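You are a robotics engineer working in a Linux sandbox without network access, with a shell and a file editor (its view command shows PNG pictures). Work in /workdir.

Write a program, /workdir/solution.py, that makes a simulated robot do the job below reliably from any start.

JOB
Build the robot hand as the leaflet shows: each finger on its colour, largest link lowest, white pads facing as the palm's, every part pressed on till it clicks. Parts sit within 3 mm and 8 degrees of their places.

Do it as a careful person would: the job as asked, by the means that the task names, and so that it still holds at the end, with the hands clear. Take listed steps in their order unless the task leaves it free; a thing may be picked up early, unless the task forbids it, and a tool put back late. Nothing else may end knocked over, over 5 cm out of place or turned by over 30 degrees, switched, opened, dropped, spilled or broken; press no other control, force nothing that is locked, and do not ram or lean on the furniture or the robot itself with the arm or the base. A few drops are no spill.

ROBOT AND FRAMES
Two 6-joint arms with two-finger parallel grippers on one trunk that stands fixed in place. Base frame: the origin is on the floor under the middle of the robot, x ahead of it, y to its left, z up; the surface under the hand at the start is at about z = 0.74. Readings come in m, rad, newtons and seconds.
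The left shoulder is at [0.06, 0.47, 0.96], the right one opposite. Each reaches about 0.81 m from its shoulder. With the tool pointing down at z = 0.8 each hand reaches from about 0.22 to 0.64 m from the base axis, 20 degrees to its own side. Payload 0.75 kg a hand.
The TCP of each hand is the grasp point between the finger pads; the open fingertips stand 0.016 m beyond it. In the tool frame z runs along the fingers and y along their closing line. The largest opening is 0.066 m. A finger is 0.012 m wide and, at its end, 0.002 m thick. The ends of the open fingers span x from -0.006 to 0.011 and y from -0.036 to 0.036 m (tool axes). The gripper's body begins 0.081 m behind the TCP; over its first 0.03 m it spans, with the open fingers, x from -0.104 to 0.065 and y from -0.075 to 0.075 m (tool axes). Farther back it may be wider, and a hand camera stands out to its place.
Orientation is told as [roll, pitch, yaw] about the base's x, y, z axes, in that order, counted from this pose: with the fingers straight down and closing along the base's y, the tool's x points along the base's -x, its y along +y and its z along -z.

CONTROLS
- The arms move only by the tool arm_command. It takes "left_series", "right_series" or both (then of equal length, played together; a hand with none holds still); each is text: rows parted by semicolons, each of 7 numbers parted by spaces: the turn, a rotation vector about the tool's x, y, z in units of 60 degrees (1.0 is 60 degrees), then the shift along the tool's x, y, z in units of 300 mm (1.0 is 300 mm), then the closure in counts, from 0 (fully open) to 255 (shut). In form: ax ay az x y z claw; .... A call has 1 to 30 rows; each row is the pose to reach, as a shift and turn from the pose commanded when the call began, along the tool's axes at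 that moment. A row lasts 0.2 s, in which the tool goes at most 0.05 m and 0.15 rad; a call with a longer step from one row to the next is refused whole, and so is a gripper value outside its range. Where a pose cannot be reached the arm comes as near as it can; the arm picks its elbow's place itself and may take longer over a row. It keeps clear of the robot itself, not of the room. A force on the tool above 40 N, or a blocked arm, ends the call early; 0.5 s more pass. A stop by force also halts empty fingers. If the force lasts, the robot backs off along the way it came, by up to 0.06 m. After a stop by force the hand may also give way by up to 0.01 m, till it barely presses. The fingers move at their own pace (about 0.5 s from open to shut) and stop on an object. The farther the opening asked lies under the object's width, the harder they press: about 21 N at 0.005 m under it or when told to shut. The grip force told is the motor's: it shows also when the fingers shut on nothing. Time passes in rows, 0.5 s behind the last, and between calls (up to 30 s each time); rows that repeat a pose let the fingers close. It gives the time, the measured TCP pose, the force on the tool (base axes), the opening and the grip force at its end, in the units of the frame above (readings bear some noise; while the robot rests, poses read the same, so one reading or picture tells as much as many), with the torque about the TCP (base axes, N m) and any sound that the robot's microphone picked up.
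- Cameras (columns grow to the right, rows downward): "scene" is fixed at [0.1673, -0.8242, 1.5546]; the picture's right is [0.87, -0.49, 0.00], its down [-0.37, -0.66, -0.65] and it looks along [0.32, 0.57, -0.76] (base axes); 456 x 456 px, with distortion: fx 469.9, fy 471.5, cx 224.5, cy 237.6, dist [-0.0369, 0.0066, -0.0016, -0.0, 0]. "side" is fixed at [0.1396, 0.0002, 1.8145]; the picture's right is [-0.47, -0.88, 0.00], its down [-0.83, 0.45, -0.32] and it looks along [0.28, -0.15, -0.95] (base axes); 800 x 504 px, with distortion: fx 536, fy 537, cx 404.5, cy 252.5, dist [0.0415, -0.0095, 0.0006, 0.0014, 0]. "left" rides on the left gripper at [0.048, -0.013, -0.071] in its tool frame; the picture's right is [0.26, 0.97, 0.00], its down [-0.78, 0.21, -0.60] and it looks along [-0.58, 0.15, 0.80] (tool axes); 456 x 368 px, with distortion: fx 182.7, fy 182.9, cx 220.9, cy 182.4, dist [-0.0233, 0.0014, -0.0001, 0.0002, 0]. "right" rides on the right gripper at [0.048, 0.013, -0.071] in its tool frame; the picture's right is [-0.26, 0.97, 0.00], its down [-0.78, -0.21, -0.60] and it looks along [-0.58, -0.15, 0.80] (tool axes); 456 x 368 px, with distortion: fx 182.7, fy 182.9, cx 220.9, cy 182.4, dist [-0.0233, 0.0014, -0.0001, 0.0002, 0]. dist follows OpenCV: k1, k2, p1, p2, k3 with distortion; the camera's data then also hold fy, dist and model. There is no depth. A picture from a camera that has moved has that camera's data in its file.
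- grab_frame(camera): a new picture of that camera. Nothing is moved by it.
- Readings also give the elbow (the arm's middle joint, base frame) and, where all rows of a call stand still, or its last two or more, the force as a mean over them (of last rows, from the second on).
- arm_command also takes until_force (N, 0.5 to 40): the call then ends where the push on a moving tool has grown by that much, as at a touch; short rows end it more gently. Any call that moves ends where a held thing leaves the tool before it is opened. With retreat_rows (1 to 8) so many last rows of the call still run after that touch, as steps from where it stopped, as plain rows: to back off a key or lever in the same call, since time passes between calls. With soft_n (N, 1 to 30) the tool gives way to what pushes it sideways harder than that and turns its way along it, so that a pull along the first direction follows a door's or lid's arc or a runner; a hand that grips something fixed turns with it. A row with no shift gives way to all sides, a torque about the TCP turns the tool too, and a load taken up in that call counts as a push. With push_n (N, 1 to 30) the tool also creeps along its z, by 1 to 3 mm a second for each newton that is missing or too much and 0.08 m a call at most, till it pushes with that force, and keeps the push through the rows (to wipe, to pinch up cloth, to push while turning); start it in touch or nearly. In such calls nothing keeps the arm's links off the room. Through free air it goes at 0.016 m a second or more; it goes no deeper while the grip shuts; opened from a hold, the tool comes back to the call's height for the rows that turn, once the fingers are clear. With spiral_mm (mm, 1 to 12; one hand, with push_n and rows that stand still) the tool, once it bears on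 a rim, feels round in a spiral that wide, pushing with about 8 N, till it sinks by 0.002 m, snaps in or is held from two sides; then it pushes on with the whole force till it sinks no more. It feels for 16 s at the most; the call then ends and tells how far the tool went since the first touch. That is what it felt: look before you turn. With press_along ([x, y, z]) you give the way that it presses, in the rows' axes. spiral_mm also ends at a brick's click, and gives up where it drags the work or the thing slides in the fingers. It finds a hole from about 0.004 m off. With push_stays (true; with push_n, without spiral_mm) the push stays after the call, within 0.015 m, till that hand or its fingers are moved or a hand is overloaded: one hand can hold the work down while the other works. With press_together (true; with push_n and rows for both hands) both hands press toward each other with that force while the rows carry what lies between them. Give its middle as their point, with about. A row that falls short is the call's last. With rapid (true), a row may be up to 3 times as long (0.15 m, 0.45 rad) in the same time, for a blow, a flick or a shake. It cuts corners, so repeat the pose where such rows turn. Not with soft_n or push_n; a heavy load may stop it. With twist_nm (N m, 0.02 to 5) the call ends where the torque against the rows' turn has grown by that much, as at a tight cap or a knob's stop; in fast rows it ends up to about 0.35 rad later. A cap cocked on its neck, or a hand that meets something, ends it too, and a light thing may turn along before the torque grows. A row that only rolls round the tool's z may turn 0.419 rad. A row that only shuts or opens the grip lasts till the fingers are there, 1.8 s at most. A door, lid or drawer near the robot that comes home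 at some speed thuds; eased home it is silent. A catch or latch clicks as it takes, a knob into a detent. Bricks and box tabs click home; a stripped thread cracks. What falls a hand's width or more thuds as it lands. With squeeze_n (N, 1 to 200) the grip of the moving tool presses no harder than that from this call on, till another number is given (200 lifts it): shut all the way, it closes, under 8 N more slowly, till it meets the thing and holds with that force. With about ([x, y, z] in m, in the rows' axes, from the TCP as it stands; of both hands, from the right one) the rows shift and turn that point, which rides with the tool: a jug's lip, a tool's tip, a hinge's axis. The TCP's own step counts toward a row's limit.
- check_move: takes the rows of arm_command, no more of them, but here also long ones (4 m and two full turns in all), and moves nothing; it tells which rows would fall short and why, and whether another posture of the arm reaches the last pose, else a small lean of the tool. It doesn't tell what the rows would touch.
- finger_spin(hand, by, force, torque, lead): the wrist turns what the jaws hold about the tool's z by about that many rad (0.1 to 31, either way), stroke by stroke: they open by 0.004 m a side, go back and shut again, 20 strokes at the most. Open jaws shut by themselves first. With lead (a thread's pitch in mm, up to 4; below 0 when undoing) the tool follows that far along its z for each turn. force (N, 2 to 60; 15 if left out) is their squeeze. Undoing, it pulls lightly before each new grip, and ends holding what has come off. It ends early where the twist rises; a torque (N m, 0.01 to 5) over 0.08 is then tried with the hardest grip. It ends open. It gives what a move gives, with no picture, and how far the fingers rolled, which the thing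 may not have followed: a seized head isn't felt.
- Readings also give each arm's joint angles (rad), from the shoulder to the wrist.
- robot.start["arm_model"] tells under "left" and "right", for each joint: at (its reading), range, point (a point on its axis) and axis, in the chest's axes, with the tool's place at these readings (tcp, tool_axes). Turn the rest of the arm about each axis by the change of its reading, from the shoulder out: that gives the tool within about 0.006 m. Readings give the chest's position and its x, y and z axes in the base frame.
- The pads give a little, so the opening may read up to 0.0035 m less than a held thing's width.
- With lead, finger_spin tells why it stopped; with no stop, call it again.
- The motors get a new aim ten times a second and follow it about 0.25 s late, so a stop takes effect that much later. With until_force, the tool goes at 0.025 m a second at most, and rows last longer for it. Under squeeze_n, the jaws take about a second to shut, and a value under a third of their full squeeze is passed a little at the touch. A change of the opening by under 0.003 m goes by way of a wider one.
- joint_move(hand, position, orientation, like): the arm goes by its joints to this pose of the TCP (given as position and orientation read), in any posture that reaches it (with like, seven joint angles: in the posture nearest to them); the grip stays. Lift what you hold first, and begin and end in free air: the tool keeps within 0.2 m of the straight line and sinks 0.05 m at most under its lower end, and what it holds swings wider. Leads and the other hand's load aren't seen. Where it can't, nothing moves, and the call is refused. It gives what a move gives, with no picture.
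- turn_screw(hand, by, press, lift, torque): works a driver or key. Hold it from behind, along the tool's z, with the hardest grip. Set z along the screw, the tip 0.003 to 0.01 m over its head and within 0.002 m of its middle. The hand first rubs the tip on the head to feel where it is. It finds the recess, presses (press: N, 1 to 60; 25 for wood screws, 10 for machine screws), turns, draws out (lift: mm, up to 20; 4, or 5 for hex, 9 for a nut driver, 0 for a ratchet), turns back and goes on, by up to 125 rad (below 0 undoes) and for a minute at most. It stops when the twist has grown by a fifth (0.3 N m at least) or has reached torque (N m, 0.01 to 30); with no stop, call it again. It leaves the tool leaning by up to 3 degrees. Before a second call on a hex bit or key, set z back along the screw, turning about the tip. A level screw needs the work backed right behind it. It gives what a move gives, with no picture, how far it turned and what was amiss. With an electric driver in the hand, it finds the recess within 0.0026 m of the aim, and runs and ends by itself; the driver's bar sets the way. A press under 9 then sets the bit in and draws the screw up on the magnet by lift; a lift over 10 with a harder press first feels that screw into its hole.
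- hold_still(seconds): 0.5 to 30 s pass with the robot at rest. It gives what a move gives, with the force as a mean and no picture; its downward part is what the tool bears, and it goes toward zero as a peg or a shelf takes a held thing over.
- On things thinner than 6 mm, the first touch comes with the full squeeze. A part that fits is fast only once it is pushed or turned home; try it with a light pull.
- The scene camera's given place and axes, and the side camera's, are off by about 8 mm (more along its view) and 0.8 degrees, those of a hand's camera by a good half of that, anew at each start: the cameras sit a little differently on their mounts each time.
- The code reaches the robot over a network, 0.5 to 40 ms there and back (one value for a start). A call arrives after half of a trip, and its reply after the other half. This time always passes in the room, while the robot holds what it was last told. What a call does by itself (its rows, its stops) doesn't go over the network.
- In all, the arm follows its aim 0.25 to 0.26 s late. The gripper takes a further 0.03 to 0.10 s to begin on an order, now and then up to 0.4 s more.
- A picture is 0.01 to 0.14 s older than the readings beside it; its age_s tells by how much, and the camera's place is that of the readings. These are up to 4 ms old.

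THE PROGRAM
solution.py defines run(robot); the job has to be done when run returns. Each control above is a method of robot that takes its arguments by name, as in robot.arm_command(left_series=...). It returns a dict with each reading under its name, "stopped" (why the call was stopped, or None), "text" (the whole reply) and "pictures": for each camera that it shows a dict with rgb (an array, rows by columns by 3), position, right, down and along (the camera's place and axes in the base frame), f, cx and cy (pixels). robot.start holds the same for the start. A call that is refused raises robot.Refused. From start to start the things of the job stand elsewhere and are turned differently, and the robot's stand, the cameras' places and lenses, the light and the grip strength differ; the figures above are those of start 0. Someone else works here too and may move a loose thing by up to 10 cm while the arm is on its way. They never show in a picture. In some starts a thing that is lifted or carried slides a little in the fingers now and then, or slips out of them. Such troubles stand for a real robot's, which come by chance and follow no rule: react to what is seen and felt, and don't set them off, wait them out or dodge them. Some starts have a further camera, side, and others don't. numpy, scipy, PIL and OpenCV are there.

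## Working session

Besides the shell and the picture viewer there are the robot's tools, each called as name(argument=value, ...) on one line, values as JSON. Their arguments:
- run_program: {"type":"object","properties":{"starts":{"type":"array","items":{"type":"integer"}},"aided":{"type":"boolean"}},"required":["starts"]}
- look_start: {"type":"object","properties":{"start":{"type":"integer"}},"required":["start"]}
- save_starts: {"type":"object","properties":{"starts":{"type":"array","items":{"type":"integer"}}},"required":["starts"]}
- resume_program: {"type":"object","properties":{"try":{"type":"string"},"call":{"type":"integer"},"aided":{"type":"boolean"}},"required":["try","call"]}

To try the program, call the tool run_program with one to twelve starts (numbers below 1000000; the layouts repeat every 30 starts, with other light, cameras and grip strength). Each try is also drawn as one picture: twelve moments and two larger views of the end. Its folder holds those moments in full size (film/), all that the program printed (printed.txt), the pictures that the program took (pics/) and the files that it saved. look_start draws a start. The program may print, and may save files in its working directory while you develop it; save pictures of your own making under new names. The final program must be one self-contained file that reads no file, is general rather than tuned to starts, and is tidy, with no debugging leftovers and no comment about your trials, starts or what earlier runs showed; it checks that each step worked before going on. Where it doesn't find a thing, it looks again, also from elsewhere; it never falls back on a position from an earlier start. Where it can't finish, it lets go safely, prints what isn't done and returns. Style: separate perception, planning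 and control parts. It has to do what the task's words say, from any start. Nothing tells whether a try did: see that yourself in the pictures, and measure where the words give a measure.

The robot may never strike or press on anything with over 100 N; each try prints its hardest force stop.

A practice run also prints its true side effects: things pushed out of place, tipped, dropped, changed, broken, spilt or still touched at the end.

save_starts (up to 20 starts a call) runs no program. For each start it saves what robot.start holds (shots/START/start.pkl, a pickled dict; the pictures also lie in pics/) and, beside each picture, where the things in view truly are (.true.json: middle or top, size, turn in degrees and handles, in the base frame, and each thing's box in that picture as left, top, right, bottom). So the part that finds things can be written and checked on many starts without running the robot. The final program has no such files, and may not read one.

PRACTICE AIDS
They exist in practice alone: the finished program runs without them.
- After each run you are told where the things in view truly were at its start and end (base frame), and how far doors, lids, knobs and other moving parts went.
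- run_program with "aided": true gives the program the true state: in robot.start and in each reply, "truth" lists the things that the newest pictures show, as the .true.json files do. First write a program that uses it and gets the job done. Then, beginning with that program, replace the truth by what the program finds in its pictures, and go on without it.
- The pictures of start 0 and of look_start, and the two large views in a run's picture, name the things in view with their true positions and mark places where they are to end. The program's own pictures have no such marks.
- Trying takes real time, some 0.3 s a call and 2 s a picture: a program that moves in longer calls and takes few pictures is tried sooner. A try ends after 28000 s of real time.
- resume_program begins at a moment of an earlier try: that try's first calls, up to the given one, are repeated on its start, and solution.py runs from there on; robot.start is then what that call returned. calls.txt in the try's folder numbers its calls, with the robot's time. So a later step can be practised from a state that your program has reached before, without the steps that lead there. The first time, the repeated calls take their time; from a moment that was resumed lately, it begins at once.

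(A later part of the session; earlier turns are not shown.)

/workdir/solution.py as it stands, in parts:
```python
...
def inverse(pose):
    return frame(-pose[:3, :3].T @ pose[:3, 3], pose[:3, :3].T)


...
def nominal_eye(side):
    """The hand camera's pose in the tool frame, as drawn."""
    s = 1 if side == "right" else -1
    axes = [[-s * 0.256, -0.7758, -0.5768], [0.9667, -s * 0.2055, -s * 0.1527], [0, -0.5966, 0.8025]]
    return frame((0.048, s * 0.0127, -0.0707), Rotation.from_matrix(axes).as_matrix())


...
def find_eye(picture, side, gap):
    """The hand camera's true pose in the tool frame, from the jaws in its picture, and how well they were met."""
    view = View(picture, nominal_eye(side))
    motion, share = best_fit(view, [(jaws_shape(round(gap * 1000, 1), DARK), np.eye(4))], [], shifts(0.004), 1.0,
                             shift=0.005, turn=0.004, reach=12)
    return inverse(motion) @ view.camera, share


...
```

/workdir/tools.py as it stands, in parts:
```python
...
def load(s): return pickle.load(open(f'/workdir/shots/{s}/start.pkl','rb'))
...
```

```bash
cd /workdir && cat src/40_planning.py
```

```text
# ======================================================================================================================
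# Planning
# ======================================================================================================================

# ---- The arms' kinematics: waist, shoulder, elbow, forearm roll, wrist, hand roll ------------------------------------

SIDES = ("left", "right")
SHOULDERS = {"left": np.array([0.06, 0.47, 0.96]), "right": np.array([0.06, -0.47, 0.96])}
UPPER_ARM, FOREARM, HAND, CRANK = np.hypot(0.3, 0.06), 0.3, 0.2, np.arctan2(0.06, 0.3)
LOWEST = np.array([-2.0, -1.3, 0.55, -2.85, 0.3, -2.85])
HIGHEST = np.array([2.0, 1.2, 2.9, 2.85, 2.08, 2.85])
DOWN = np.diag([-1.0, 1.0, -1.0])


def arm_frames(side, joints):
    """Elbow, wrist, tool pose, and the six joints' axes."""
    waist = turned(Z * joints[0])
    forearm = waist @ turned(Y * (joints[1] + joints[2]))
    rolled = forearm @ turned(Z * joints[3])
    hand = rolled @ turned(Y * joints[4]) @ turned(Z * joints[5])
    elbow = SHOULDERS[side] + UPPER_ARM * (waist @ turned(Y * (joints[1] + CRANK)))[:, 2]
    wrist = elbow + FOREARM * forearm[:, 2]
    axes = np.array([Z, waist[:, 1], waist[:, 1], forearm[:, 2], rolled[:, 1], hand[:, 2]])
    return elbow, wrist, frame(wrist + HAND * hand[:, 2], hand), axes


def forward(side, joints):
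    return arm_frames(side, joints)[2]


def backward(side, poses, longest=0.599):
    """Joint angles for one or many tool poses. What is out of reach comes out with the elbow under its limit."""
    wrist = poses[..., :3, 3] - HAND * poses[..., :3, 2] - SHOULDERS[side]
    reach = np.clip(length(wrist), 0.05, longest)
    waist, slope = np.arctan2(wrist[..., 1], wrist[..., 0]), np.arccos(wrist[..., 2] / length(wrist))
    upper = slope - np.arccos((UPPER_ARM ** 2 + reach ** 2 - FOREARM ** 2) / (2 * UPPER_ARM * reach))
    lower = slope + np.arccos((FOREARM ** 2 + reach ** 2 - UPPER_ARM ** 2) / (2 * FOREARM * reach))
    along = np.stack([np.cos(waist) * np.sin(lower), np.sin(waist) * np.sin(lower), np.cos(lower)], -1)
    across = np.stack([-np.sin(waist), np.cos(waist), 0 * waist], -1)
    hand = np.stack([np.cross(across, along), across, along], -2) @ poses[..., :3, :3]
    return np.stack([waist, upper - CRANK, lower - upper + CRANK, np.arctan2(hand[..., 1, 2], hand[..., 0, 2]),
                     np.arccos(np.clip(hand[..., 2, 2], -1, 1)), np.arctan2(hand[..., 2, 1], -hand[..., 2, 0])], -1)


def in_reach(point):
    return min(length(point - shoulder) for shoulder in SHOULDERS.values()) < UPPER_ARM + FOREARM + HAND


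def strain(joints):
    """What postures cost: nothing when easy, some when stretched or twisted, infinity beyond the limits."""
    cost = (2 * np.maximum(1 - joints[..., 2], 0) + 2 * np.maximum(0.6 - joints[..., 4], 0)
            + 0.15 * joints[..., 3] ** 2 + 0.03 * joints[..., 5] ** 2)
    return np.where(((joints > LOWEST) & (joints < HIGHEST)).all(-1), cost, np.inf)


@dataclass
class Sighting:
    """The palm's pose in a hand camera's frame at these joint readings. It is surest at the point (palm frame)."""
    side: str
    reading: np.ndarray
    palm: np.ndarray
    point: np.ndarray


def calibrate(sightings, mounts):
    """The zero errors of the arms' joints, the cameras' poses in the tool frames and the palm's pose.

    mounts are the cameras' poses as the jaws told them, which leaves open how they are turned about the jaws' tips.
    """
    spreads = np.tile([0.03, 0.025, 0.025, 0.06, 0.05, 0.07] + [0.001] * 3 + [0.012] * 3, 2)

    def unpack(x):
        arms = dict(zip(SIDES, x[:24].reshape(2, 12)))
        eyes = {side: frame(its[6:9]) @ turned_about(PINCH, its[9:]) @ mounts[side] for side, its in arms.items()}
        return {side: its[:6] for side, its in arms.items()}, eyes, frame(x[24:27], turned(Z * x[27]))

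    def misses(x):
        errors, eyes, palm = unpack(x)
        tools = np.array([forward(its.side, its.reading + errors[its.side]) for its in sightings])
        palms = tools @ [eyes[its.side] @ its.palm for its in sightings]
        return np.concatenate([x[:24] / spreads, [(x[26] - TABLE) / 0.001],
                               ((palms - palm) @ points)[:, :3].ravel() / 0.002,
                               turn_of(palms[:, :3, :3] @ palm[:3, :3].T).ravel() / 0.012,
                               (tools - as_read)[:, :3, 3].ravel() / (0.004 * len(sightings) ** 0.5)])

    points = np.array([[*its.point, 1] for its in sightings])[..., None]
    as_read = np.array([forward(its.side, its.reading) for its in sightings])
    guess = as_read[0] @ mounts[sightings[0].side] @ sightings[0].palm
    start = np.concatenate([np.zeros(24), guess[:2, 3], [TABLE, heading(guess[:3, 0])]])
    return unpack(least_squares(misses, start, loss="soft_l1", f_scale=1.5, x_scale="jac", ftol=1e-4).x)


# ---- Room to move ----------------------------------------------------------------------------------------------------

OPEN_GAP, ARM_RADIUS, ROOMY = 0.066, 0.045, 0.04


class Obstacles:
    """What the arms keep clear of: the given bodies, the robot's own trunk and the table."""

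    def __init__(self, bodies):
        self.tree = KDTree(np.vstack([np.empty((0, 3))] + [apply(pose, shape.cloud) for shape, pose in bodies]))

    def clearance(self, shape, pose):
        """How far a body is from the bodies and the trunk, up to ROOMY."""
        centre, trunk = apply(pose, shape.centre), trunk_shape()
        local = apply(inverse(pose), self.tree.data[self.tree.query_ball_point(centre, shape.radius + ROOMY)])
        local = local[((local > shape.corners.min(0) - ROOMY) & (local < shape.corners.max(0) + ROOMY)).all(1)]
        clearance, front = shape.clearance(local).min(initial=ROOMY), trunk.corners[:, 0].max() + ROOMY
        if apply(pose, shape.corners)[:, 0].min() < front:
            points = apply(pose, shape.cloud)
            clearance = trunk.clearance(points[points[:, 0] < front]).min(initial=clearance)
        return clearance

    def room(self, side, joints, gap):
        """How far the gripper and the forearm are from everything, up to ROOMY."""
        elbow, wrist, tool, _ = arm_frames(side, joints)
        gripper = gripper_shape(round(gap * 1000))
        forearm = self.tree.query(np.linspace(elbow, wrist, 9), distance_upper_bound=ARM_RADIUS + ROOMY)[0]
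        return min(self.clearance(gripper, tool), forearm.min() - ARM_RADIUS,
                   apply(tool, gripper.corners)[:, 2].min() - TABLE)


def straight(side, start, goal):
    """The postures that take the tool from one pose to another on a straight line."""
    shift, turn = goal[:3, 3] - start[:3, 3], turn_of(goal[:3, :3] @ start[:3, :3].T)
    shares = np.linspace(0, 1, int(max(length(shift) / 0.008, length(turn) / 0.05)) + 2)[1:]
    return backward(side, np.array([frame(start[:3, 3] + s * shift, turned(s * turn) @ start[:3, :3]) for s in shares]))


def densified(path, step):
    """The same path, with no joint turning by more than the step from one posture to the next."""
    legs = [np.linspace(a, b, int(np.abs(b - a).max() / step) + 2)[1:] for a, b in zip(path, path[1:])]
    return np.vstack([path[0]] + legs)


def rise(side, joints, height):
    """Postures that take the tool straight up to a height; where the wrist can't keep it level, the wrist stays."""
    tool, path = forward(side, joints), [joints]
    for posture in straight(side, tool, raised(tool, max(height - tool[2, 3], 0))):
        if posture[4] < LOWEST[4] or np.abs(posture - path[-1])[3:].max() > 0.15:
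            posture[3:] = path[-1][3:]
        path.append(np.clip(posture, np.minimum(LOWEST, joints), np.maximum(HIGHEST, joints)))


def route(side, start, goal, gap, obstacles, held=None):
    """Postures that lead from one posture to another, over everything between. held: a body in the tool frame."""
    ends = forward(side, start), forward(side, goal)

    def spare(joints):
        tool = forward(side, joints)
        load = ROOMY if held is None else obstacles.clearance(held[0], tool @ held[1])
        return min(obstacles.room(side, joints, gap), load)

    at_ends = spare(start), spare(goal)
    best, best_lack = None, np.inf
    for height in min(end[2, 3] for end in ends) + np.arange(0, 0.34, 0.04):
        path = densified(np.vstack([rise(side, start, height), rise(side, goal, height)[::-1]]), 0.04)
        lack = 0.0
        for joints in path[::2]:
            place = forward(side, joints)[:3, 3]
            wanted = min([0.03] + [at_end - 0.003 + 0.3 * length((place - end[:3, 3])[:2])
                                   for at_end, end in zip(at_ends, ends)])
            lack = max(lack, wanted - spare(joints))
            if lack >= best_lack:
                break
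        if lack < best_lack:
            best, best_lack = path, lack
        if lack <= 0:
            break
    return best


# ---- Places to look from ---------------------------------------------------------------------------------------------

def viewpoints(side, target, distances):
    """All easy postures in which the hand's camera has the target in free sight, with the camera's places."""
    sight = turned(-Y * 12 * DEGREE)[:, 2]
    outward = turned(Z * heading(target - SHOULDERS[side]))
    poses = []
    for lean, sway, spin in itertools.product(range(-30, 61, 15), (-30, 0, 30), range(-135, 136, 45)):
        rotation = (outward @ turned(-Y * lean * DEGREE) @ turned(X * sway * DEGREE) @ turned(Z * spin * DEGREE)
                    @ DOWN @ turned(Y * 12 * DEGREE))
        poses += [frame(target - rotation @ (sight * distance + nominal_eye(side)[:3, 3]), rotation)
                  for distance in distances]
    poses = np.array(poses)
    postures = backward(side, poses)
    easy = strain(postures) < 1.2
    return postures[easy], (poses @ nominal_eye(side))[easy, :3, 3]


def spread_out(postures, count):
    """So many of the postures, as unlike each other as they can be, in the order of their hand roll."""
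    scaled = postures * (2, 2, 1.5, 1.5, 1.5, 0.6)
    chosen = [strain(postures).argmin()]
    while len(chosen) < min(count, len(postures)):
        chosen.append(length(scaled[:, None] - scaled[chosen]).min(1).argmax())
    return sorted(postures[chosen], key=lambda joints: joints[5])


# ---- Grasps and the ways of a part to its seat -----------------------------------------------------------------------

JAW_SPARE, HOVER, PEEP = 0.006, 0.075, 0.036
RELAY_COST, ASKEW_COST, LAST_RESORT = 3.0, 2.0, 10.0


@dataclass(eq=False)
class Grasp:
    """A way to hold a part: the arm, the tool's pose in the part's frame, and the part's width between the jaws."""
    side: str
    way: tuple              # what it was planned as
    tool: np.ndarray
    width: float
    span: float             # what it takes up between the jaws, if they meet it askew
    cost: float
    square: bool            # whether it is fit for pressing the part on

    @property
    def gap(self):
        return min(self.span + 2 * JAW_SPARE, OPEN_GAP)


@dataclass
class Step:
    """Take the part, as if it had the pose source, and bring it to the pose target: its seat, or a spot between."""
    grasp: Grasp
    source: np.ndarray
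    target: np.ndarray
    final: bool
    cost: float


def grasp_on(kind, side, quarters, height, tilt, sway=0, twist=0):
    """The grasp on a pair of a part's faces, at this share of its height. The three angles are in degrees."""
    corners = part_shape(kind, RED).corners
    facing = turned(Z * quarters * np.pi / 2)
    extent = corners @ facing[:, 1]
    pinch = facing[:, 1] * (extent.max() + extent.min()) / 2 + Z * height * kind.height / 1000
    rotation = facing @ turned(Z * twist * DEGREE) @ turned(X * sway * DEGREE) @ turned(Y * tilt * DEGREE) @ DOWN
    square = sway == twist == 0 and abs(tilt) < 55
    cost = ((min(abs(tilt), 60) / 35) ** 2 + (sway / 15) ** 2 + (twist / 20) ** 2 + 0.3 * (height != kind.grips[0])
            + (0 if square else ASKEW_COST))
    return Grasp(side, (kind, side, quarters, tilt, sway, twist), frame(pinch - rotation @ PINCH, rotation),
                 np.ptp(extent), 2 * np.abs((corners - pinch) @ rotation[:, 1]).max(), cost, square)


@functools.cache
def square_grasps(kind):
    ways = itertools.product(SIDES, range(4), kind.grips, (0, 15, -15, 30, -30, 42, -42, 52, -52))
    return [grasp_on(kind, *way) for way in ways]


@functools.cache
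def askew_grasps(kind):
    """Grasps that will do to fetch a part out of a tight place, or to turn one that lies."""
    tilts = [sign * tilt for tilt in (10, 22, 33, 42, 47, 52, 57, 72, 90) for sign in (1, -1)]
    ways = itertools.product(SIDES, range(4), [np.mean(kind.grips)], tilts, (0, 12, -12, 20, -20), (0, 14, -14))
    return [grasp_on(kind, *way) for way in ways]


def grasp_in_hand(planned, kind, held):
    """The grasp that has come of a planned one, the part having this pose in the tool frame."""
    tool = inverse(held)
    pinch = apply(tool, PINCH) * 1000
    square = (planned.square and length(pinch[:2]) < 0.25 * kind.width and abs(tool[2, 1]) < 0.1 and tool[2, 2] < -0.5
              and 0.2 < pinch[2] / kind.height < kind.grips[1] + 0.14)
    return dataclasses.replace(planned, tool=tool, square=square)


def has_slid(planned, actual):
    slide = inverse(planned.tool) @ actual.tool
    return length(apply(slide, PINCH) - PINCH) > 0.005 or length(turn_of(slide[:3, :3])) > 7 * DEGREE


def hovering(grip):
    """The tool's pose over a grip, from which the camera has the part in its picture."""
    return raised(grip, HOVER - 0.035 * max(-grip[2, 0], 0))


def alike(kind, pose):
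    """The poses that are as good as this one."""
    turns = (0, 30, 60) if kind is FINGERTIP else (0,)
    return np.array([pose @ frame(rotation=turned(Z * turn * DEGREE)) for turn in turns])


class Stances:
    """What it costs to hold a part at each of some poses with each grasp. Clearance is checked only when it matters.

    Without obstacles, all are free.
    """

    def __init__(self, grasps, poses, obstacles=None, lift=HOVER):
        self.grasps, self.poses, self.obstacles, self.lift = grasps, poses, obstacles, lift
        self.costs = np.zeros((len(grasps), len(poses)))
        self.checked = np.full(self.costs.shape, obstacles is None)
        for side in {grasp.side for grasp in grasps if obstacles}:
            its = [i for i, grasp in enumerate(grasps) if grasp.side == side]
            tools = poses @ np.array([grasps[i].tool for i in its])[:, None]
            self.costs[its] = np.maximum(strain(backward(side, tools)), strain(backward(side, raised(tools, lift))))

    def charged(self, surcharge=lambda grasp: 0):
        """Adds what the grasps themselves cost."""
        self.costs += np.array([grasp.cost + surcharge(grasp) for grasp in self.grasps])[:, None]
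        return self

    def holds(self, grasp, pose):
        """Whether the cost of this grasp at this pose (both by number) is final already; it is afterwards."""
        if self.checked[grasp, pose]:
            return True
        self.checked[grasp, pose] = True
        side, tool, gap = self.grasps[grasp].side, self.poses[pose] @ self.grasps[grasp].tool, self.grasps[grasp].gap
        room = ROOMY
        for height in (0, 0.02, 0.045, self.lift):
            room = min(room, self.obstacles.room(side, backward(side, raised(tool, height)), gap))
            if room < -0.001:
                self.costs[grasp, pose] = np.inf
                return False
        self.costs[grasp, pose] += 2.5 * max(1 - room / 0.011, 0) ** 2 + LAST_RESORT * (room < 0.002)
        return False

    def cheapest(self, count):
        """So many of the cheapest grasps that have room, with their costs."""
        while True:
            best = [(grasp, self.costs[grasp].argmin()) for grasp in np.argsort(self.costs.min(1))[:count]]
            best = [which for which in best if np.isfinite(self.costs[which])]
            if all([self.holds(*which) for which in best]):
                return [(self.grasps[grasp], self.costs[grasp, pose]) for grasp, pose in best]


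def best_step(sources, seats, spots=None, again=None):
    """The first step of the cheapest way to a seat, or None.

    With spots the way leads over one of them, where the part is taken up as again tells. Without again, the spot is
    one that is near to the seat.
    """
    while True:
        taking = sources.costs.min(1)[:, None]
        if spots is None:
            totals = taking + seats.costs
        elif again is None:
            totals = taking + spots.costs + 10 * length((spots.poses - seats.poses[0])[:, :2, 3]) + LAST_RESORT
        else:
            onward = again.costs + (seats.costs.min(1) + [grasp.cost for grasp in seats.grasps])[:, None]
            totals = taking + spots.costs + onward.min(0) + RELAY_COST
        if not np.isfinite(totals).any():
            return None
        grasp, target = np.unravel_index(totals.argmin(), totals.shape)
        source = sources.costs[grasp].argmin()
        needs = [(sources, grasp, source), (spots or seats, grasp, target)]
        if again is not None:
            second = onward[:, target].argmin()
            needs += [(seats, second, seats.costs[second].argmin()), (again, second, target)]
        if all(stances.holds(*which) for stances, *which in needs):
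            return Step(sources.grasps[grasp], sources.poses[source], (spots or seats).poses[target], spots is None,
                        totals[grasp, target])


def free_spots(bench, part, rotation):
    """Poses in which the part, turned like this but for its heading, could rest well apart from everything else."""
    places = np.mgrid[0.23:0.56:0.04, -0.36:0.37:0.04, TABLE:TABLE + 1].reshape(3, -1).T
    places = places[bench.on_table(places, 0.045)]
    for shunned in bench.shunned:
        places = places[length((places - shunned)[:, :2]) > 0.06]
    others = Obstacles(bench.bodies()).tree
    gaps = np.min([others.query(places + Z * height)[0] for height in (0.01, 0.04)], axis=0)
    places = places[gaps >= min(0.048, np.sort(gaps)[-10])]
    poses = [resting(part.kind, turned(Z * turn) @ rotation, np.zeros(2)) for turn in np.arange(12) * np.pi / 6]
    return np.array([frame(place * (1, 1, 0)) @ pose for place in places for pose in poses])


def plan(bench, part, seat, surcharge, held=None, later=None):
    """The next step on the part's way to its seat, or None.

    surcharge gives an extra cost for a grasp; held is the grasp that holds the part already. With later, the
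    obstacles at the time when its turn comes, the step only brings it to a spot from which it can be taken then.
    """
    now, built, squares = Obstacles(bench.bodies(but=part)), Obstacles(bench.fixtures), square_grasps(part.kind)
    poses, seats = alike(part.kind, part.pose), Stances(squares, alike(part.kind, seat), built, PEEP)
    seats.costs += [[bench.misses[grasp.side] + bench.misses[grasp.way]] for grasp in squares]

    def relays(sources, rotation, onward):
        places = free_spots(bench, part, rotation)
        spots = Stances(sources.grasps, places, now)
        again = spots if sources.grasps is squares and not later else Stances(squares, places, later or now)
        return best_step(sources, onward, spots, again) or best_step(sources, onward, spots)

    def options():
        """Ever more roundabout steps, each with the cost under which no further one need be sought."""
        sources = Stances([held], poses) if held else Stances(squares, poses, now).charged(surcharge)
        if not later and (not held or held.square):
            yield best_step(sources, Stances([held], seats.poses, built, PEEP) if held else seats), RELAY_COST
        yield relays(sources, RESTS[0], seats), LAST_RESORT
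        if not held:
            grasps = Stances(askew_grasps(part.kind), poses, now).charged(surcharge).cheapest(24)
            sources = Stances([grasp for grasp, _ in grasps], poses, now).charged(surcharge)
            yield relays(sources, RESTS[0], seats), np.inf
        if held or not part.upright:
            rotation = DOWN @ held.tool[:3, :3].T if held else part.pose[:3, :3]
            yield relays(sources, rotation, Stances(squares, seats.poses)), np.inf

    best = None
    for step, enough in options():
        best = min(filter(None, (best, step)), key=lambda option: option.cost, default=None)
        if best and best.cost < enough:
            break
    return best


def obstacles_at_turn_of(bench, part):
    """The obstacles as they will be, at the worst, when this part's turn comes."""
    layer = LAYERS.index(part.kind)
    built = [(part_shape(kind, colour), seat_of(bench.palm, colour, kind)) for kind in LAYERS[:layer + 1]
             for colour in bench.open_seats(kind) if (kind, colour) != (part.kind, part.colour)]
    waiting = [other.body for other in bench.loose if other is not part and LAYERS.index(other.kind) > layer]
    return Obstacles(bench.fixtures + built + waiting)


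def taking_cost(part, obstacles, grasps):
    """What the easiest of these ways to take the part costs."""
    cheapest = Stances(grasps, alike(part.kind, part.pose), obstacles).charged().cheapest(1)
    return cheapest[0][1] if cheapest else np.inf


# ---- Feeling for the peg ---------------------------------------------------------------------------------------------

def next_aim(seen, tried):
    """Where the peg is likeliest to be caught, given where it was seen and the places where it was missed."""
    places = seen + np.mgrid[-0.006:0.0061:0.0005, -0.006:0.0061:0.0005, 0:1].reshape(3, -1).T
    odds = 1 / (1 + (length(places - seen) / 0.002) ** 2) ** 2.5

    def caught(offsets):
        return 1 / (1 + (length(offsets[..., :2]) / 0.0019) ** 8)

    for place in tried:
        odds *= 1 - 0.95 * caught(places - place)
    return places[(caught(places[:, None] - places) @ odds).argmax()]
```

```bash
cd /workdir && ls shots | sort -n | tr '\n' ' ' && ls shots/0 shots/0/pics && cat src/90_debug.py
```

```text
0 1 2 3 4 5 6 7 8 9 10 11 12 13 14 15 16 17 18 19 20 21 22 23 24 25 26 27 28 29 shots/0:
pics
start.pkl

shots/0/pics:
000_left.json
000_left.png
000_left.true.json
000_right.json
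000_right.png
000_right.true.json
000_scene.json
000_scene.png
000_scene.true.json
000_side.json
000_side.png
000_side.true.json


# ---- development logging ----
import pickle, time, traceback
np.set_printoptions(linewidth=220, suppress=True, precision=1)
_LOG = open('log.txt', 'w', buffering=1); _DATA = open('data.pkl', 'wb'); _T0 = time.time(); _S = dict(t=0, n=0, pic=0, truth={})
def note(*a):
    print('%4.0f %5.1f c%d p%d' % (time.time() - _T0, _S['t'], _S['n'], _S['pic']), *[('%.2f' % x if isinstance(x, float) else x) for x in a], file=_LOG)
def _dump(*a): pickle.dump(a, _DATA); _DATA.flush()
def note_picture(arm, picture):
    job = _S['job']; b = job.bench; _S['pic'] += 1
    pic = dict(picture); pic['rgb'] = cv2.imencode('.png', picture['rgb'])[1]
    pp = lambda L: [(p.kind.name, p.colour, p.pose, p.weight, p.votes) for p in L]
    _dump('pic', _S['pic'], arm.side, pic, arm.reading, arm.errors, arm.eye, arm.gap, arm.part and (arm.part.kind.name, arm.part.colour, arm.held),
          b and (b.palm, b.leaflet, pp(b.loose), pp(b.seated)), _S['last'].get('truth'))
def note_move(arm, n, r):
    extra = [l for l in r['text'].split('\n') if l.strip() and not l.startswith(('left_', 'right_', 'chest', 'time_s', 'left joints', 'right joints', 'stops so far'))]
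    if extra: note('  reply', extra)
    _dump('move', _S['n'], arm.side, arm.command, arm.reading, arm.trend, arm.bias, r[arm.side + '_ft_force'], r[arm.side + '_wrist_torque'], arm.gap, n, extra)
def note_goal(arm, q, free):
    _dump('goal', _S['n'], arm.side, q - arm.errors, arm.reading, free)
def note_state(arm, tag, goal, foot):
    note('  ', tag, 1000 * arm.miss(goal, foot), np.degrees(turn_of(arm.tool[:3, :3] @ goal[:3, :3].T)), 'F', arm.force)
def note_step(job, part, step):
    g = step.grasp; R = g.tool[:3, :3] @ DOWN
    note('STEP', str(part), g.side, 'final' if step.final else 'relay', 'cost %.1f' % step.cost, 'face %.0f tilt %.0f h %.0f' % (np.degrees(heading(R[:, 1])) - 90, np.degrees(np.arctan2(-R[2, 0], R[2, 2])), 1000 * apply(g.tool, PINCH)[2]), 1000 * part.centre, '' if g.square else 'ASKEW %s' % g.tool[:3, 1].round(2).tolist(), 'upright' if part.upright else 'LYING', part.votes)
def note_bench(job, tag):
    b = job.bench
    note('BENCH', tag, 'leaflet', None if b.leaflet is None else (1000 * b.leaflet[:2, 3], round(np.degrees(heading(b.leaflet[:3, 0])))), '; '.join('%s %s w%.0f' % (p, (1000 * p.centre[:2]).round(), p.weight) for p in b.loose))
def note_in_hand(arm, pose, share):
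    h = inverse(arm.tool) @ pose; c = arm.part.shape.centre
    note('in hand', float(share), 1000 * (apply(h, c) - apply(arm.held, c)), np.degrees(turn_of(h[:3, :3] @ arm.held[:3, :3].T)), 'gap %.1f' % (1000 * arm.gap))
def note_calibration(job, palm):
    r = collections.defaultdict(list)
    for s in job.sightings:
        a = job.arms[s.side]; r[s.side].append(1000 * length(apply(forward(s.side, s.reading + a.errors) @ a.eye @ s.palm, s.point) - apply(palm, s.point)))
    note('calibrated', *['%s n%d med %.1f max %.1f %s' % (k[0], len(v), np.median(v), max(v), np.degrees(job.arms[k].errors)) for k, v in r.items()], 1000 * palm[:3, 3])
def note_leans(fingers, looks):
    for colour, its in zip(fingers, zip(*looks)):
        note('lean', COLOURS[colour], 1000 * joint_shift(its)[:2], *['az%.0f %s %.0f' % (np.degrees(heading(-v)), 1000 * s[:2], e) for v, s, e in its])
def note_truth(names=('fingertip',)):
    note('truth', [(t['name'][:9], t['centre'], t['tilt']) for t in _S['last'].get('truth', []) if t['name'] in names])
def load_state(job, path):
    st = pickle.load(open(path, 'rb')); KN = {k.name: k for k in LAYERS}; b = st['bench']
    job.bench = Bench(b[0], b[1]); job.bench.loose, job.bench.seated = [[Part(KN[k], c, p, w, v) for k, c, p, w, v in L] for L in b[2:4]]
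    for k, c in st.get('add', []):
        job.bench.seated.append(Part(KN[k], WHITE if k == 'fingertip' else c, seat_of(b[0], c, KN[k])))
    for side, a in job.arms.items():
        a.errors, a.eye = st[side]; a.mount = a.eye; a.mount_share = 1; a.synchronise()
    job.calibrate = lambda: None
class _Spy:
    def __init__(s, robot): s._r = robot
    def __getattr__(s, k):
        v = getattr(s._r, k)
        if k in ('start', 'Refused'): return v
        def f(**kw):
            if _S['n'] > 900: raise RuntimeError('call cap')
            r = v(**kw); _S['n'] += 1; _S['t'] = r.get('time_s', _S['t']); _S['last'] = r
            return r
        return f
_run, _init = run, Job.__init__
def _init2(self, robot): _S['job'] = self; _init(self, robot)
Job.__init__ = _init2
def run(robot):
    try: _run(_Spy(robot))
    except Exception: note(traceback.format_exc()); print(traceback.format_exc()[-600:])
    note('END cpu %.0f' % time.process_time())
```

save_starts(starts=[1000,1001,1002,1003,1004,1005,1006,1007,1008,1009,1010,1011,1012,1013,1014,1015,1016,1017,1018,1019])

```text
shots/1000: start.pkl, pics/000_scene.true.json, pics/000_right.true.json, pics/000_left.true.json, pics/000_side.true.json
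shots/1001: start.pkl, pics/000_scene.true.json, pics/000_right.true.json, pics/000_left.true.json, pics/000_side.true.json
shots/1002: start.pkl, pics/000_scene.true.json, pics/000_right.true.json, pics/000_left.true.json, pics/000_side.true.json
shots/1003: start.pkl, pics/000_scene.true.json, pics/000_right.true.json, pics/000_left.true.json, pics/000_side.true.json
shots/1004: start.pkl, pics/000_scene.true.json, pics/000_right.true.json, pics/000_left.true.json, pics/000_side.true.json
shots/1005: start.pkl, pics/000_scene.true.json, pics/000_right.true.json, pics/000_left.true.json, pics/000_side.true.json
shots/1006: start.pkl, pics/000_scene.true.json, pics/000_right.true.json, pics/000_left.true.json, pics/000_side.true.json
shots/1007: start.pkl, pics/000_scene.true.json, pics/000_right.true.json, pics/000_left.true.json, pics/000_side.true.json
shots/1008: start.pkl, pics/000_scene.true.json, pics/000_right.true.json, pics/000_left.true.json, pics/000_side.true.json
shots/1009: start.pkl, pics/000_scene.true.json, pics/000_right.true.json, pics/000_left.true.json, pics/000_side.true.json
shots/1010: start.pkl, pics/000_scene.true.json, pics/000_right.true.json, pics/000_left.true.json, pics/000_side.true.json
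shots/1011: start.pkl, pics/000_scene.true.json, pics/000_right.true.json, pics/000_left.true.json, pics/000_side.true.json
shots/1012: start.pkl, pics/000_scene.true.json, pics/000_right.true.json, pics/000_left.true.json, pics/000_side.true.json
shots/1013: start.pkl, pics/000_scene.true.json, pics/000_right.true.json, pics/000_left.true.json, pics/000_side.true.json
shots/1014: start.pkl, pics/000_scene.true.json, pics/000_right.true.json, pics/000_left.true.json, pics/000_side.true.json
shots/1015: start.pkl, pics/000_scene.true.json, pics/000_right.true.json, pics/000_left.true.json, pics/000_side.true.json
shots/1016: start.pkl, pics/000_scene.true.json, pics/000_right.true.json, pics/000_left.true.json, pics/000_side.true.json
shots/1017: start.pkl, pics/000_scene.true.json, pics/000_right.true.json, pics/000_left.true.json, pics/000_side.true.json
shots/1018: start.pkl, pics/000_scene.true.json, pics/000_right.true.json, pics/000_left.true.json, pics/000_side.true.json
shots/1019: start.pkl, pics/000_scene.true.json, pics/000_right.true.json, pics/000_left.true.json, pics/000_side.true.json
```

```bash
cd /workdir && cat > t92.py <<'E'
import pickle, sys, json, numpy as np, cv2
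import solution as S
rows=[]; tiles=[]
for s in range(int(sys.argv[1]), int(sys.argv[2])):
    st=pickle.load(open(f'shots/{s}/start.pkl','rb'))
    out=[]
    for side in S.SIDES:
        p=st['pictures'][side]
        m,share=S.find_eye(p,side,st[side+'_finger_gap'])
        d=S.inverse(S.nominal_eye(side))@m
        out.append('%s %.2f %s mean%.0f'%(side[0],share,(1000*d[:3,3]).round(1),p['rgb'].mean()))
    print(s,*out)
    tiles.append(cv2.resize(st['pictures']['scene']['rgb'],(300,300),interpolation=cv2.INTER_AREA))
while len(tiles)%5: tiles.append(0*tiles[0])
cv2.imwrite('/tmp/s.png',np.vstack([np.hstack(tiles[i:i+5]) for i in range(0,len(tiles),5)])[...,::-1])
E
mkdir -p /tmp/scratch && cd /tmp/scratch && ln -sfn /workdir/shots shots && PYTHONPATH=/workdir OMP_NUM_THREADS=1 python /workdir/t92.py 1000 1020
```

```text
Traceback (most recent call last):
  File "/workdir/t92.py", line 1, in <module>
    import pickle, sys, json, numpy as np, cv2
ModuleNotFoundError: No module named 'cv2'
```

View /tmp/s.png

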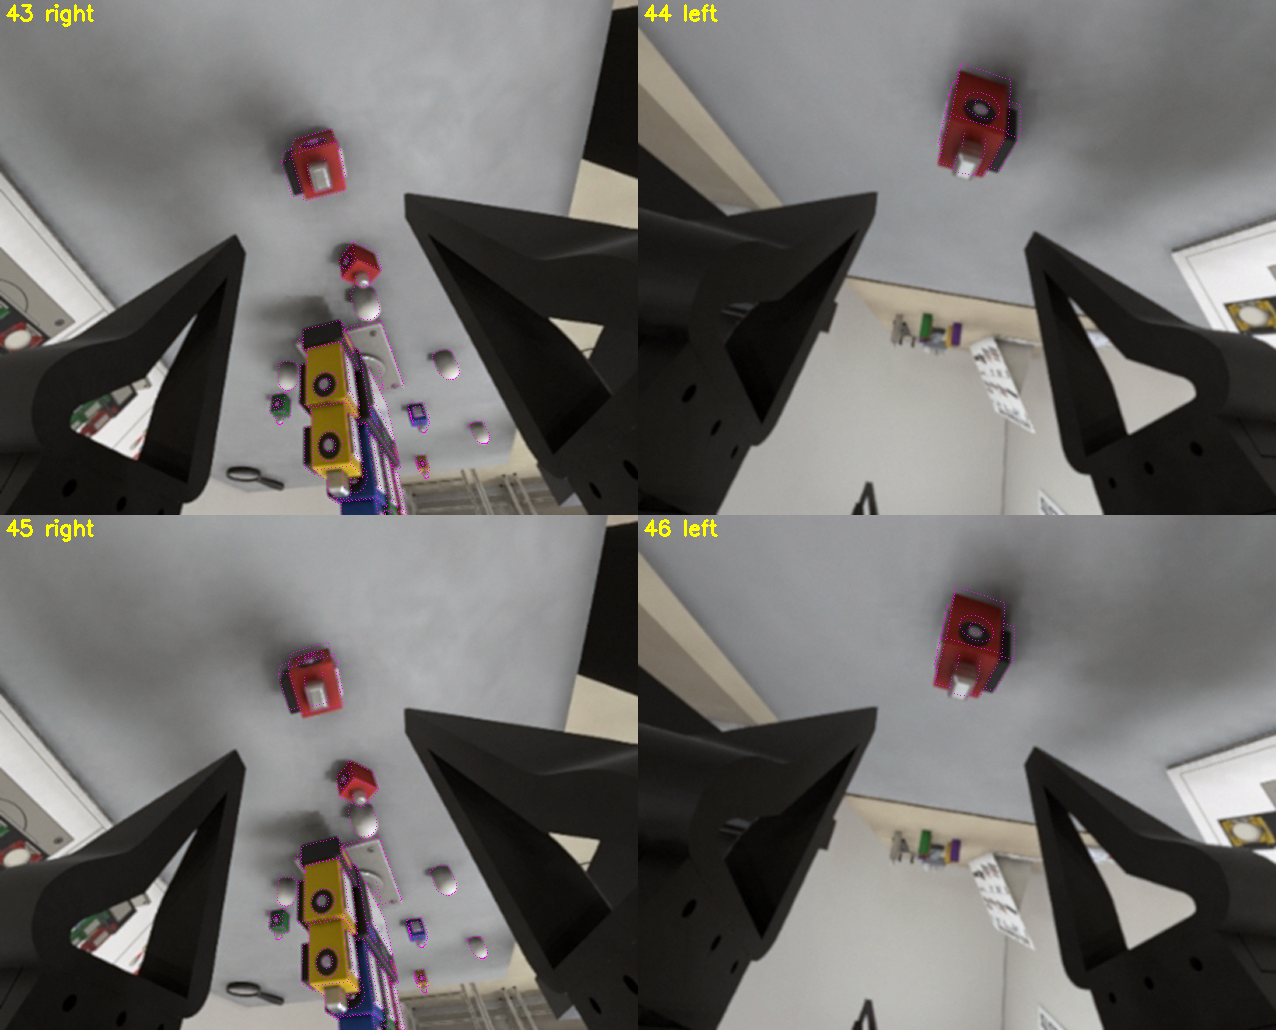

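```bash
cd /tmp/scratch && PYTHONPATH=/workdir:$PYTHONPATH OMP_NUM_THREADS=1 python /workdir/t92.py 1000 1020
```

```text
1000 l 1.00 [-4.   1.9  9.3] mean99 r 1.00 [1.5 0.1 4.4] mean80
1001 l 0.94 [-0.2 -1.4  2.5] mean91 r 0.92 [-0.3  1.8 -0.7] mean74
1002 l 0.99 [ 0.7  0.7 -1.4] mean97 r 1.00 [ 1.8 -1.  -5.1] mean108
1003 l 0.96 [-2.3 -3.9 -1.4] mean114 r 0.97 [-3.2 -1.5 -1.8] mean110
1004 l 0.96 [ 0.6  1.8 -9.6] mean75 r 0.98 [-0.9  3.5  5.7] mean96
1005 l 0.88 [-2.9  1.7  3.1] mean88 r 0.94 [-4.1 -0.1  4.2] mean88
1006 l 1.00 [ 0.4  0.2 -1.3] mean89 r 0.99 [ 1.5 -4.3  3.8] mean97
1007 l 0.90 [ 0.   5.1 -2.6] mean75 r 0.94 [ 5.9  1.5 -2.1] mean67
1008 l 1.00 [-1.3 -0.2 -4.9] mean85 r 0.91 [-0.3  1.3 -4.4] mean82
1009 l 0.98 [ 1.4 -3.3  0.8] mean82 r 1.00 [ 4.3  0.6 -4.1] mean83
1010 l 0.97 [0.7 1.  3.5] mean99 r 0.93 [-0.9  1.4  1.9] mean100
1011 l 0.99 [-2.9 -7.   5.2] mean122 r 0.95 [-4.1 -4.1 -7.7] mean109
1012 l 0.95 [-3.7 -2.   9.6] mean73 r 0.77 [-1.4  6.   3.2] mean74
1013 l 1.00 [-0.6 -2.2 -5. ] mean90 r 0.95 [-4.4 -0.   6.7] mean87
1014 l 0.99 [-2.2 -0.2 -0.5] mean112 r 0.99 [-0.6  4.8  2. ] mean87
1015 l 0.87 [ 4.9  4.6 -5.3] mean89 r 1.00 [2.3 1.8 0.5] mean85
1016 l 0.99 [-1.8  0.7 -2. ] mean91 r 0.92 [-2.6  0.3  4.1] mean93
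1017 l 0.96 [-0.3 -3.7 -0.3] mean95 r 1.00 [0.3 0.5 5.5] mean99
1018 l 1.00 [ 4.7  3.7 -5.7] mean93 r 0.98 [1.1 2.1 0.2] mean94
1019 l 0.93 [ 1.7 -2.7 -7.5] mean75 r 0.92 [ 0.2 -2.2 -4.8] mean88
```

View /tmp/s.png

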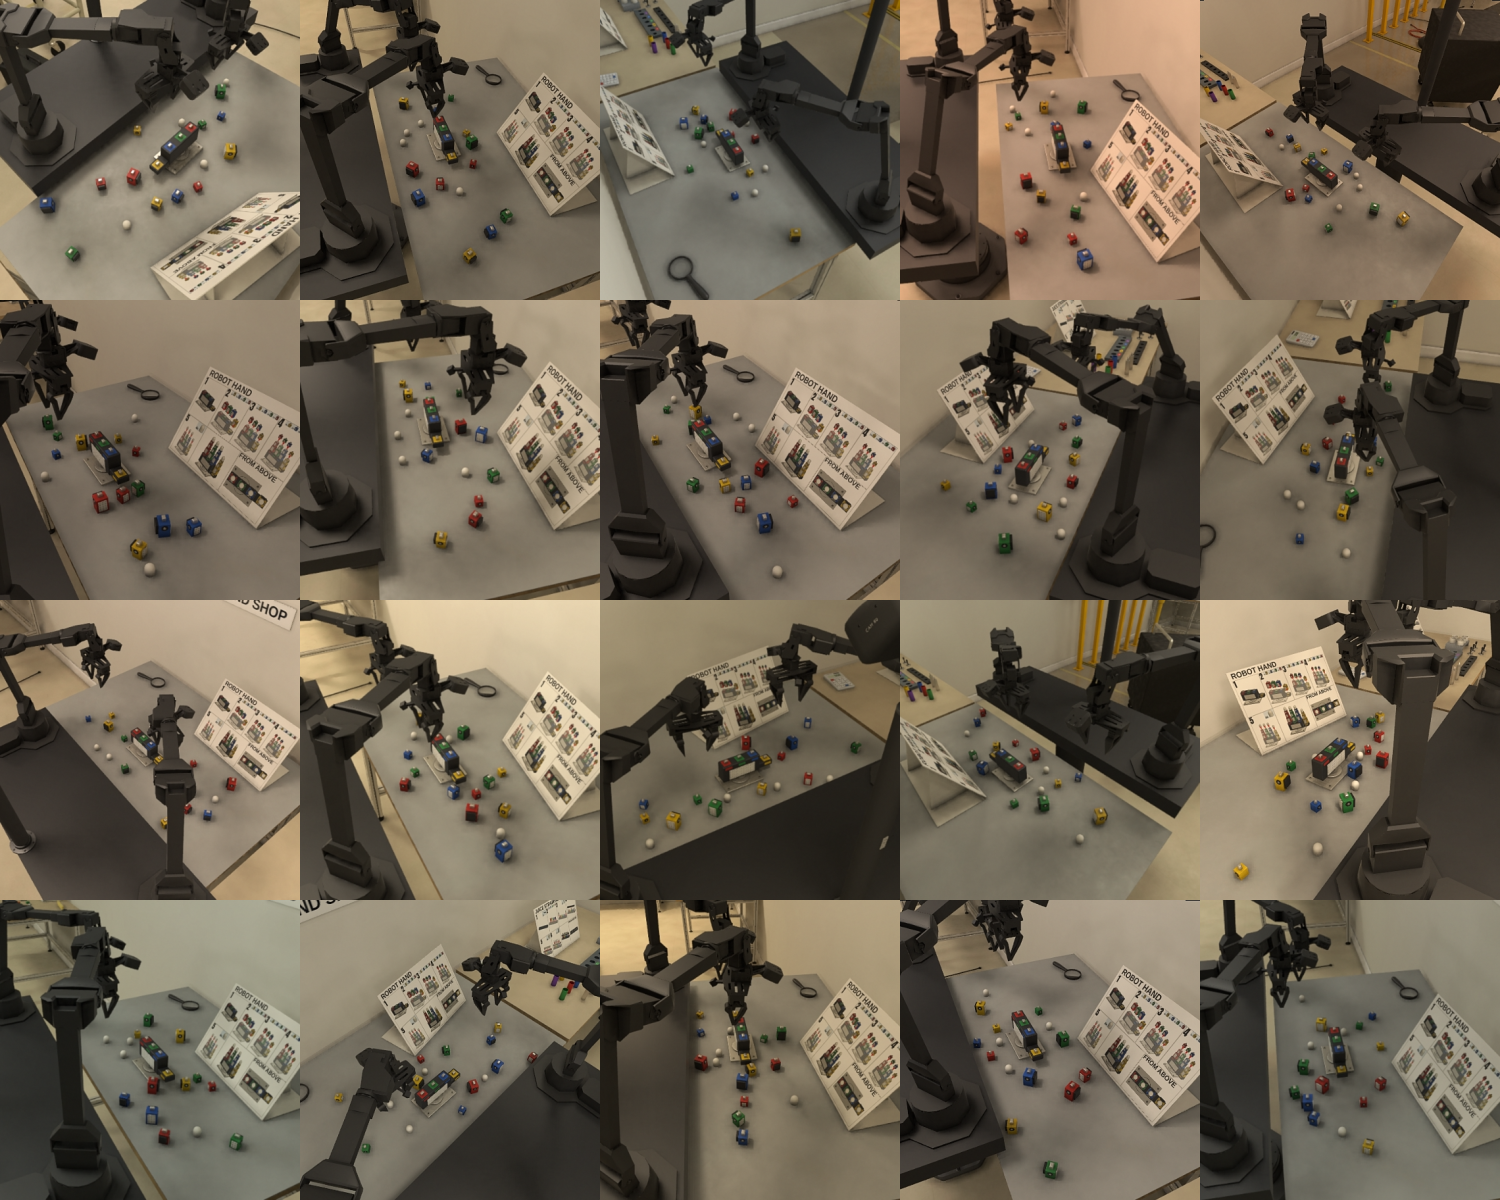

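```bash
cd /workdir && cat t29.py; cat lib.py | head -60; cat t88.py
```

```text
from t28 import *
LF=pickle.load(open('leaflets.pkl','rb'))
def sim(s):
    palm,P=world(s); B=Bench(palm,LF[s]); B.loose=P; t0=time.time(); out=''; worst=0
    tilt=lambda st:'%.0f%s'%(np.degrees(np.arccos(-st.grasp.tool[2,2])),'' if st.grasp.square else '*')
    for kind in LAYERS:
        out+=' |'
        for p in B.wanted():
            if length(p.centre-palm[:3,3])<0.3:
                later=obstacles_at_turn_of(B,p); a=taking_cost(p,later,square_grasps(p.kind))
                if a>2.5:
                  c=taking_cost(p,Obstacles(B.bodies(but=p)),square_grasps(p.kind))
                  if a>=c+1:
                    st=plan(B,p,seat_of(palm,B.fingers_for(p)[0],p.kind),lambda g:0,None,later)
                    out+=' [%s %.1f/%.1f %s]'%(p.kind.name[:2],c,a,'%s c%.1f'%(tilt(st),st.cost) if st else 'NONE')
                    if st: p.pose=st.target
        n=0
        while B.open_seats(kind) and n<14:
            n+=1
            for c in B.open_seats(kind):
                steps=[(plan(B,p,seat_of(palm,c,kind),lambda g:0),p) for p in B.candidates(kind,c)]; steps=[x for x in steps if x[0]]
                if steps: break
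            if not steps: out+=' STUCK'; B.loose=[p for p in B.loose if p.kind is not kind]; break
            st,p=min(steps,key=lambda x:x[0].cost); p.pose=st.target
            if st.final: B.loose.remove(p); B.seated.append(p); out+=' %s%s'%(st.grasp.side[0].upper(),tilt(st)); worst=max(worst,st.cost)
            else: out+=' %s%s>'%(st.grasp.side[0],tilt(st))
    print(s,'worst %.1f t %.0f'%(worst,time.time()-t0),out,flush=True)
if __name__=='__main__':
    for s in map(int,sys.argv[1:]): sim(s)
import glob,os,pickle
def note(*a): pass
note_leans=note_picture=note_move=note_goal=note_state=note_step=note_bench=note_in_hand=note_calibration=note
for _f in sorted(glob.glob('/workdir/src/[0-8]*.py')): exec(compile(open(_f).read(),_f,'exec'))
KN={k.name:k for k in LAYERS}; NAMES={v:k for k,v in COLOURS.items()}
def records(run):
    f=open(sorted(glob.glob(f'/workdir/runs/{run.rstrip(chr(47))}*/data.pkl'),key=len)[0],'rb'); out=[]
    while True:
        try: out.append(pickle.load(f))
        except Exception: return out
def unpack(r):
    _,no,side,pic,reading,errors,eye,gap,held,b,truth=r
    pic=dict(pic); pic['rgb']=cv2.imdecode(pic['rgb'],1)
    tool=forward(side,reading+errors); view=View(pic,tool@eye); bench=None
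    if b:
        bench=Bench(b[0],b[1]); bench.loose,bench.seated=[[Part(KN[k],c,p,w,v) for k,c,p,w,v in L] for L in b[2:4]]
    part=held and Part(KN[held[0]],held[1],tool@held[2])
    return dict(no=no,side=side,pic=pic,tool=tool,view=view,bench=bench,part=part,jaws=(jaws_shape(round(gap*1000,1)),tool),truth=truth)
def draw(view,bodies,scale=2,others=[]):
    img=cv2.resize(np.clip(view.image*150,0,255).astype(np.uint8)[...,::-1].copy(),None,fx=scale,fy=scale,interpolation=cv2.INTER_CUBIC)
    for shape,pose in bodies:
        pts,_=outline(view,shape,pose); s=pts-view.eye
        pts=pts[cast(list(bodies)+others,view.eye,unit(s))[0]>length(s)-3e-4]
        for u,v in (view.project(pts)+0.5)*scale-0.5:
            if 0<=u<img.shape[1]-1 and 0<=v<img.shape[0]-1: img[int(round(v)),int(round(u))]=(255,0,255)
    return img
def camera_of(picture):
    axes = np.column_stack([picture["right"], picture["down"], picture["along"]])
    return frame(picture["position"], Rotation.from_matrix(axes).as_matrix())
# share of yaws at which a part can be fetched, over the table
from t28 import *
LF=pickle.load(open('leaflets.pkl','rb'))
s=int(sys.argv[1]); layer=int(sys.argv[2]); kind=LAYERS[int(sys.argv[3])]
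palm,P=world(s); B=Bench(palm,LF[s])
for k in LAYERS[:layer]:
    for c in COLOURS: B.seated.append(Part(k,c,seat_of(palm,c,k)))
ob=Obstacles(B.bodies()); print('palm',palm[:2,3].round(3),'leaflet',LF[s][:2,3].round(3),round(np.degrees(heading(LF[s][:3,0]))))
ys=np.arange(0.2,-0.45,-0.025)
for x in np.arange(0.70,0.30,-0.025):
    row=''
    for y in ys:
        p=np.array([x,y,TABLE])
        d=min(length((p-sh)[:2]) for sh in SHOULDERS.values())
        if d>0.74: row+=' '; continue
        if ob.clearance(part_shape(kind,RED),resting(kind,np.eye(3),p))<0.02: row+='#'; continue
        n=0
        for yaw in (0,22,45,68):
            part=Part(kind,RED,resting(kind,turned(Z*yaw*DEGREE),p))
            c=taking_cost(part,ob,square_grasps(kind))
            if c>10: c=min(c,taking_cost(part,ob,askew_grasps(kind)))
            n+=not np.isfinite(c)
        row+='.1234'[n]
    print('%.3f'%x,row,flush=True)
```

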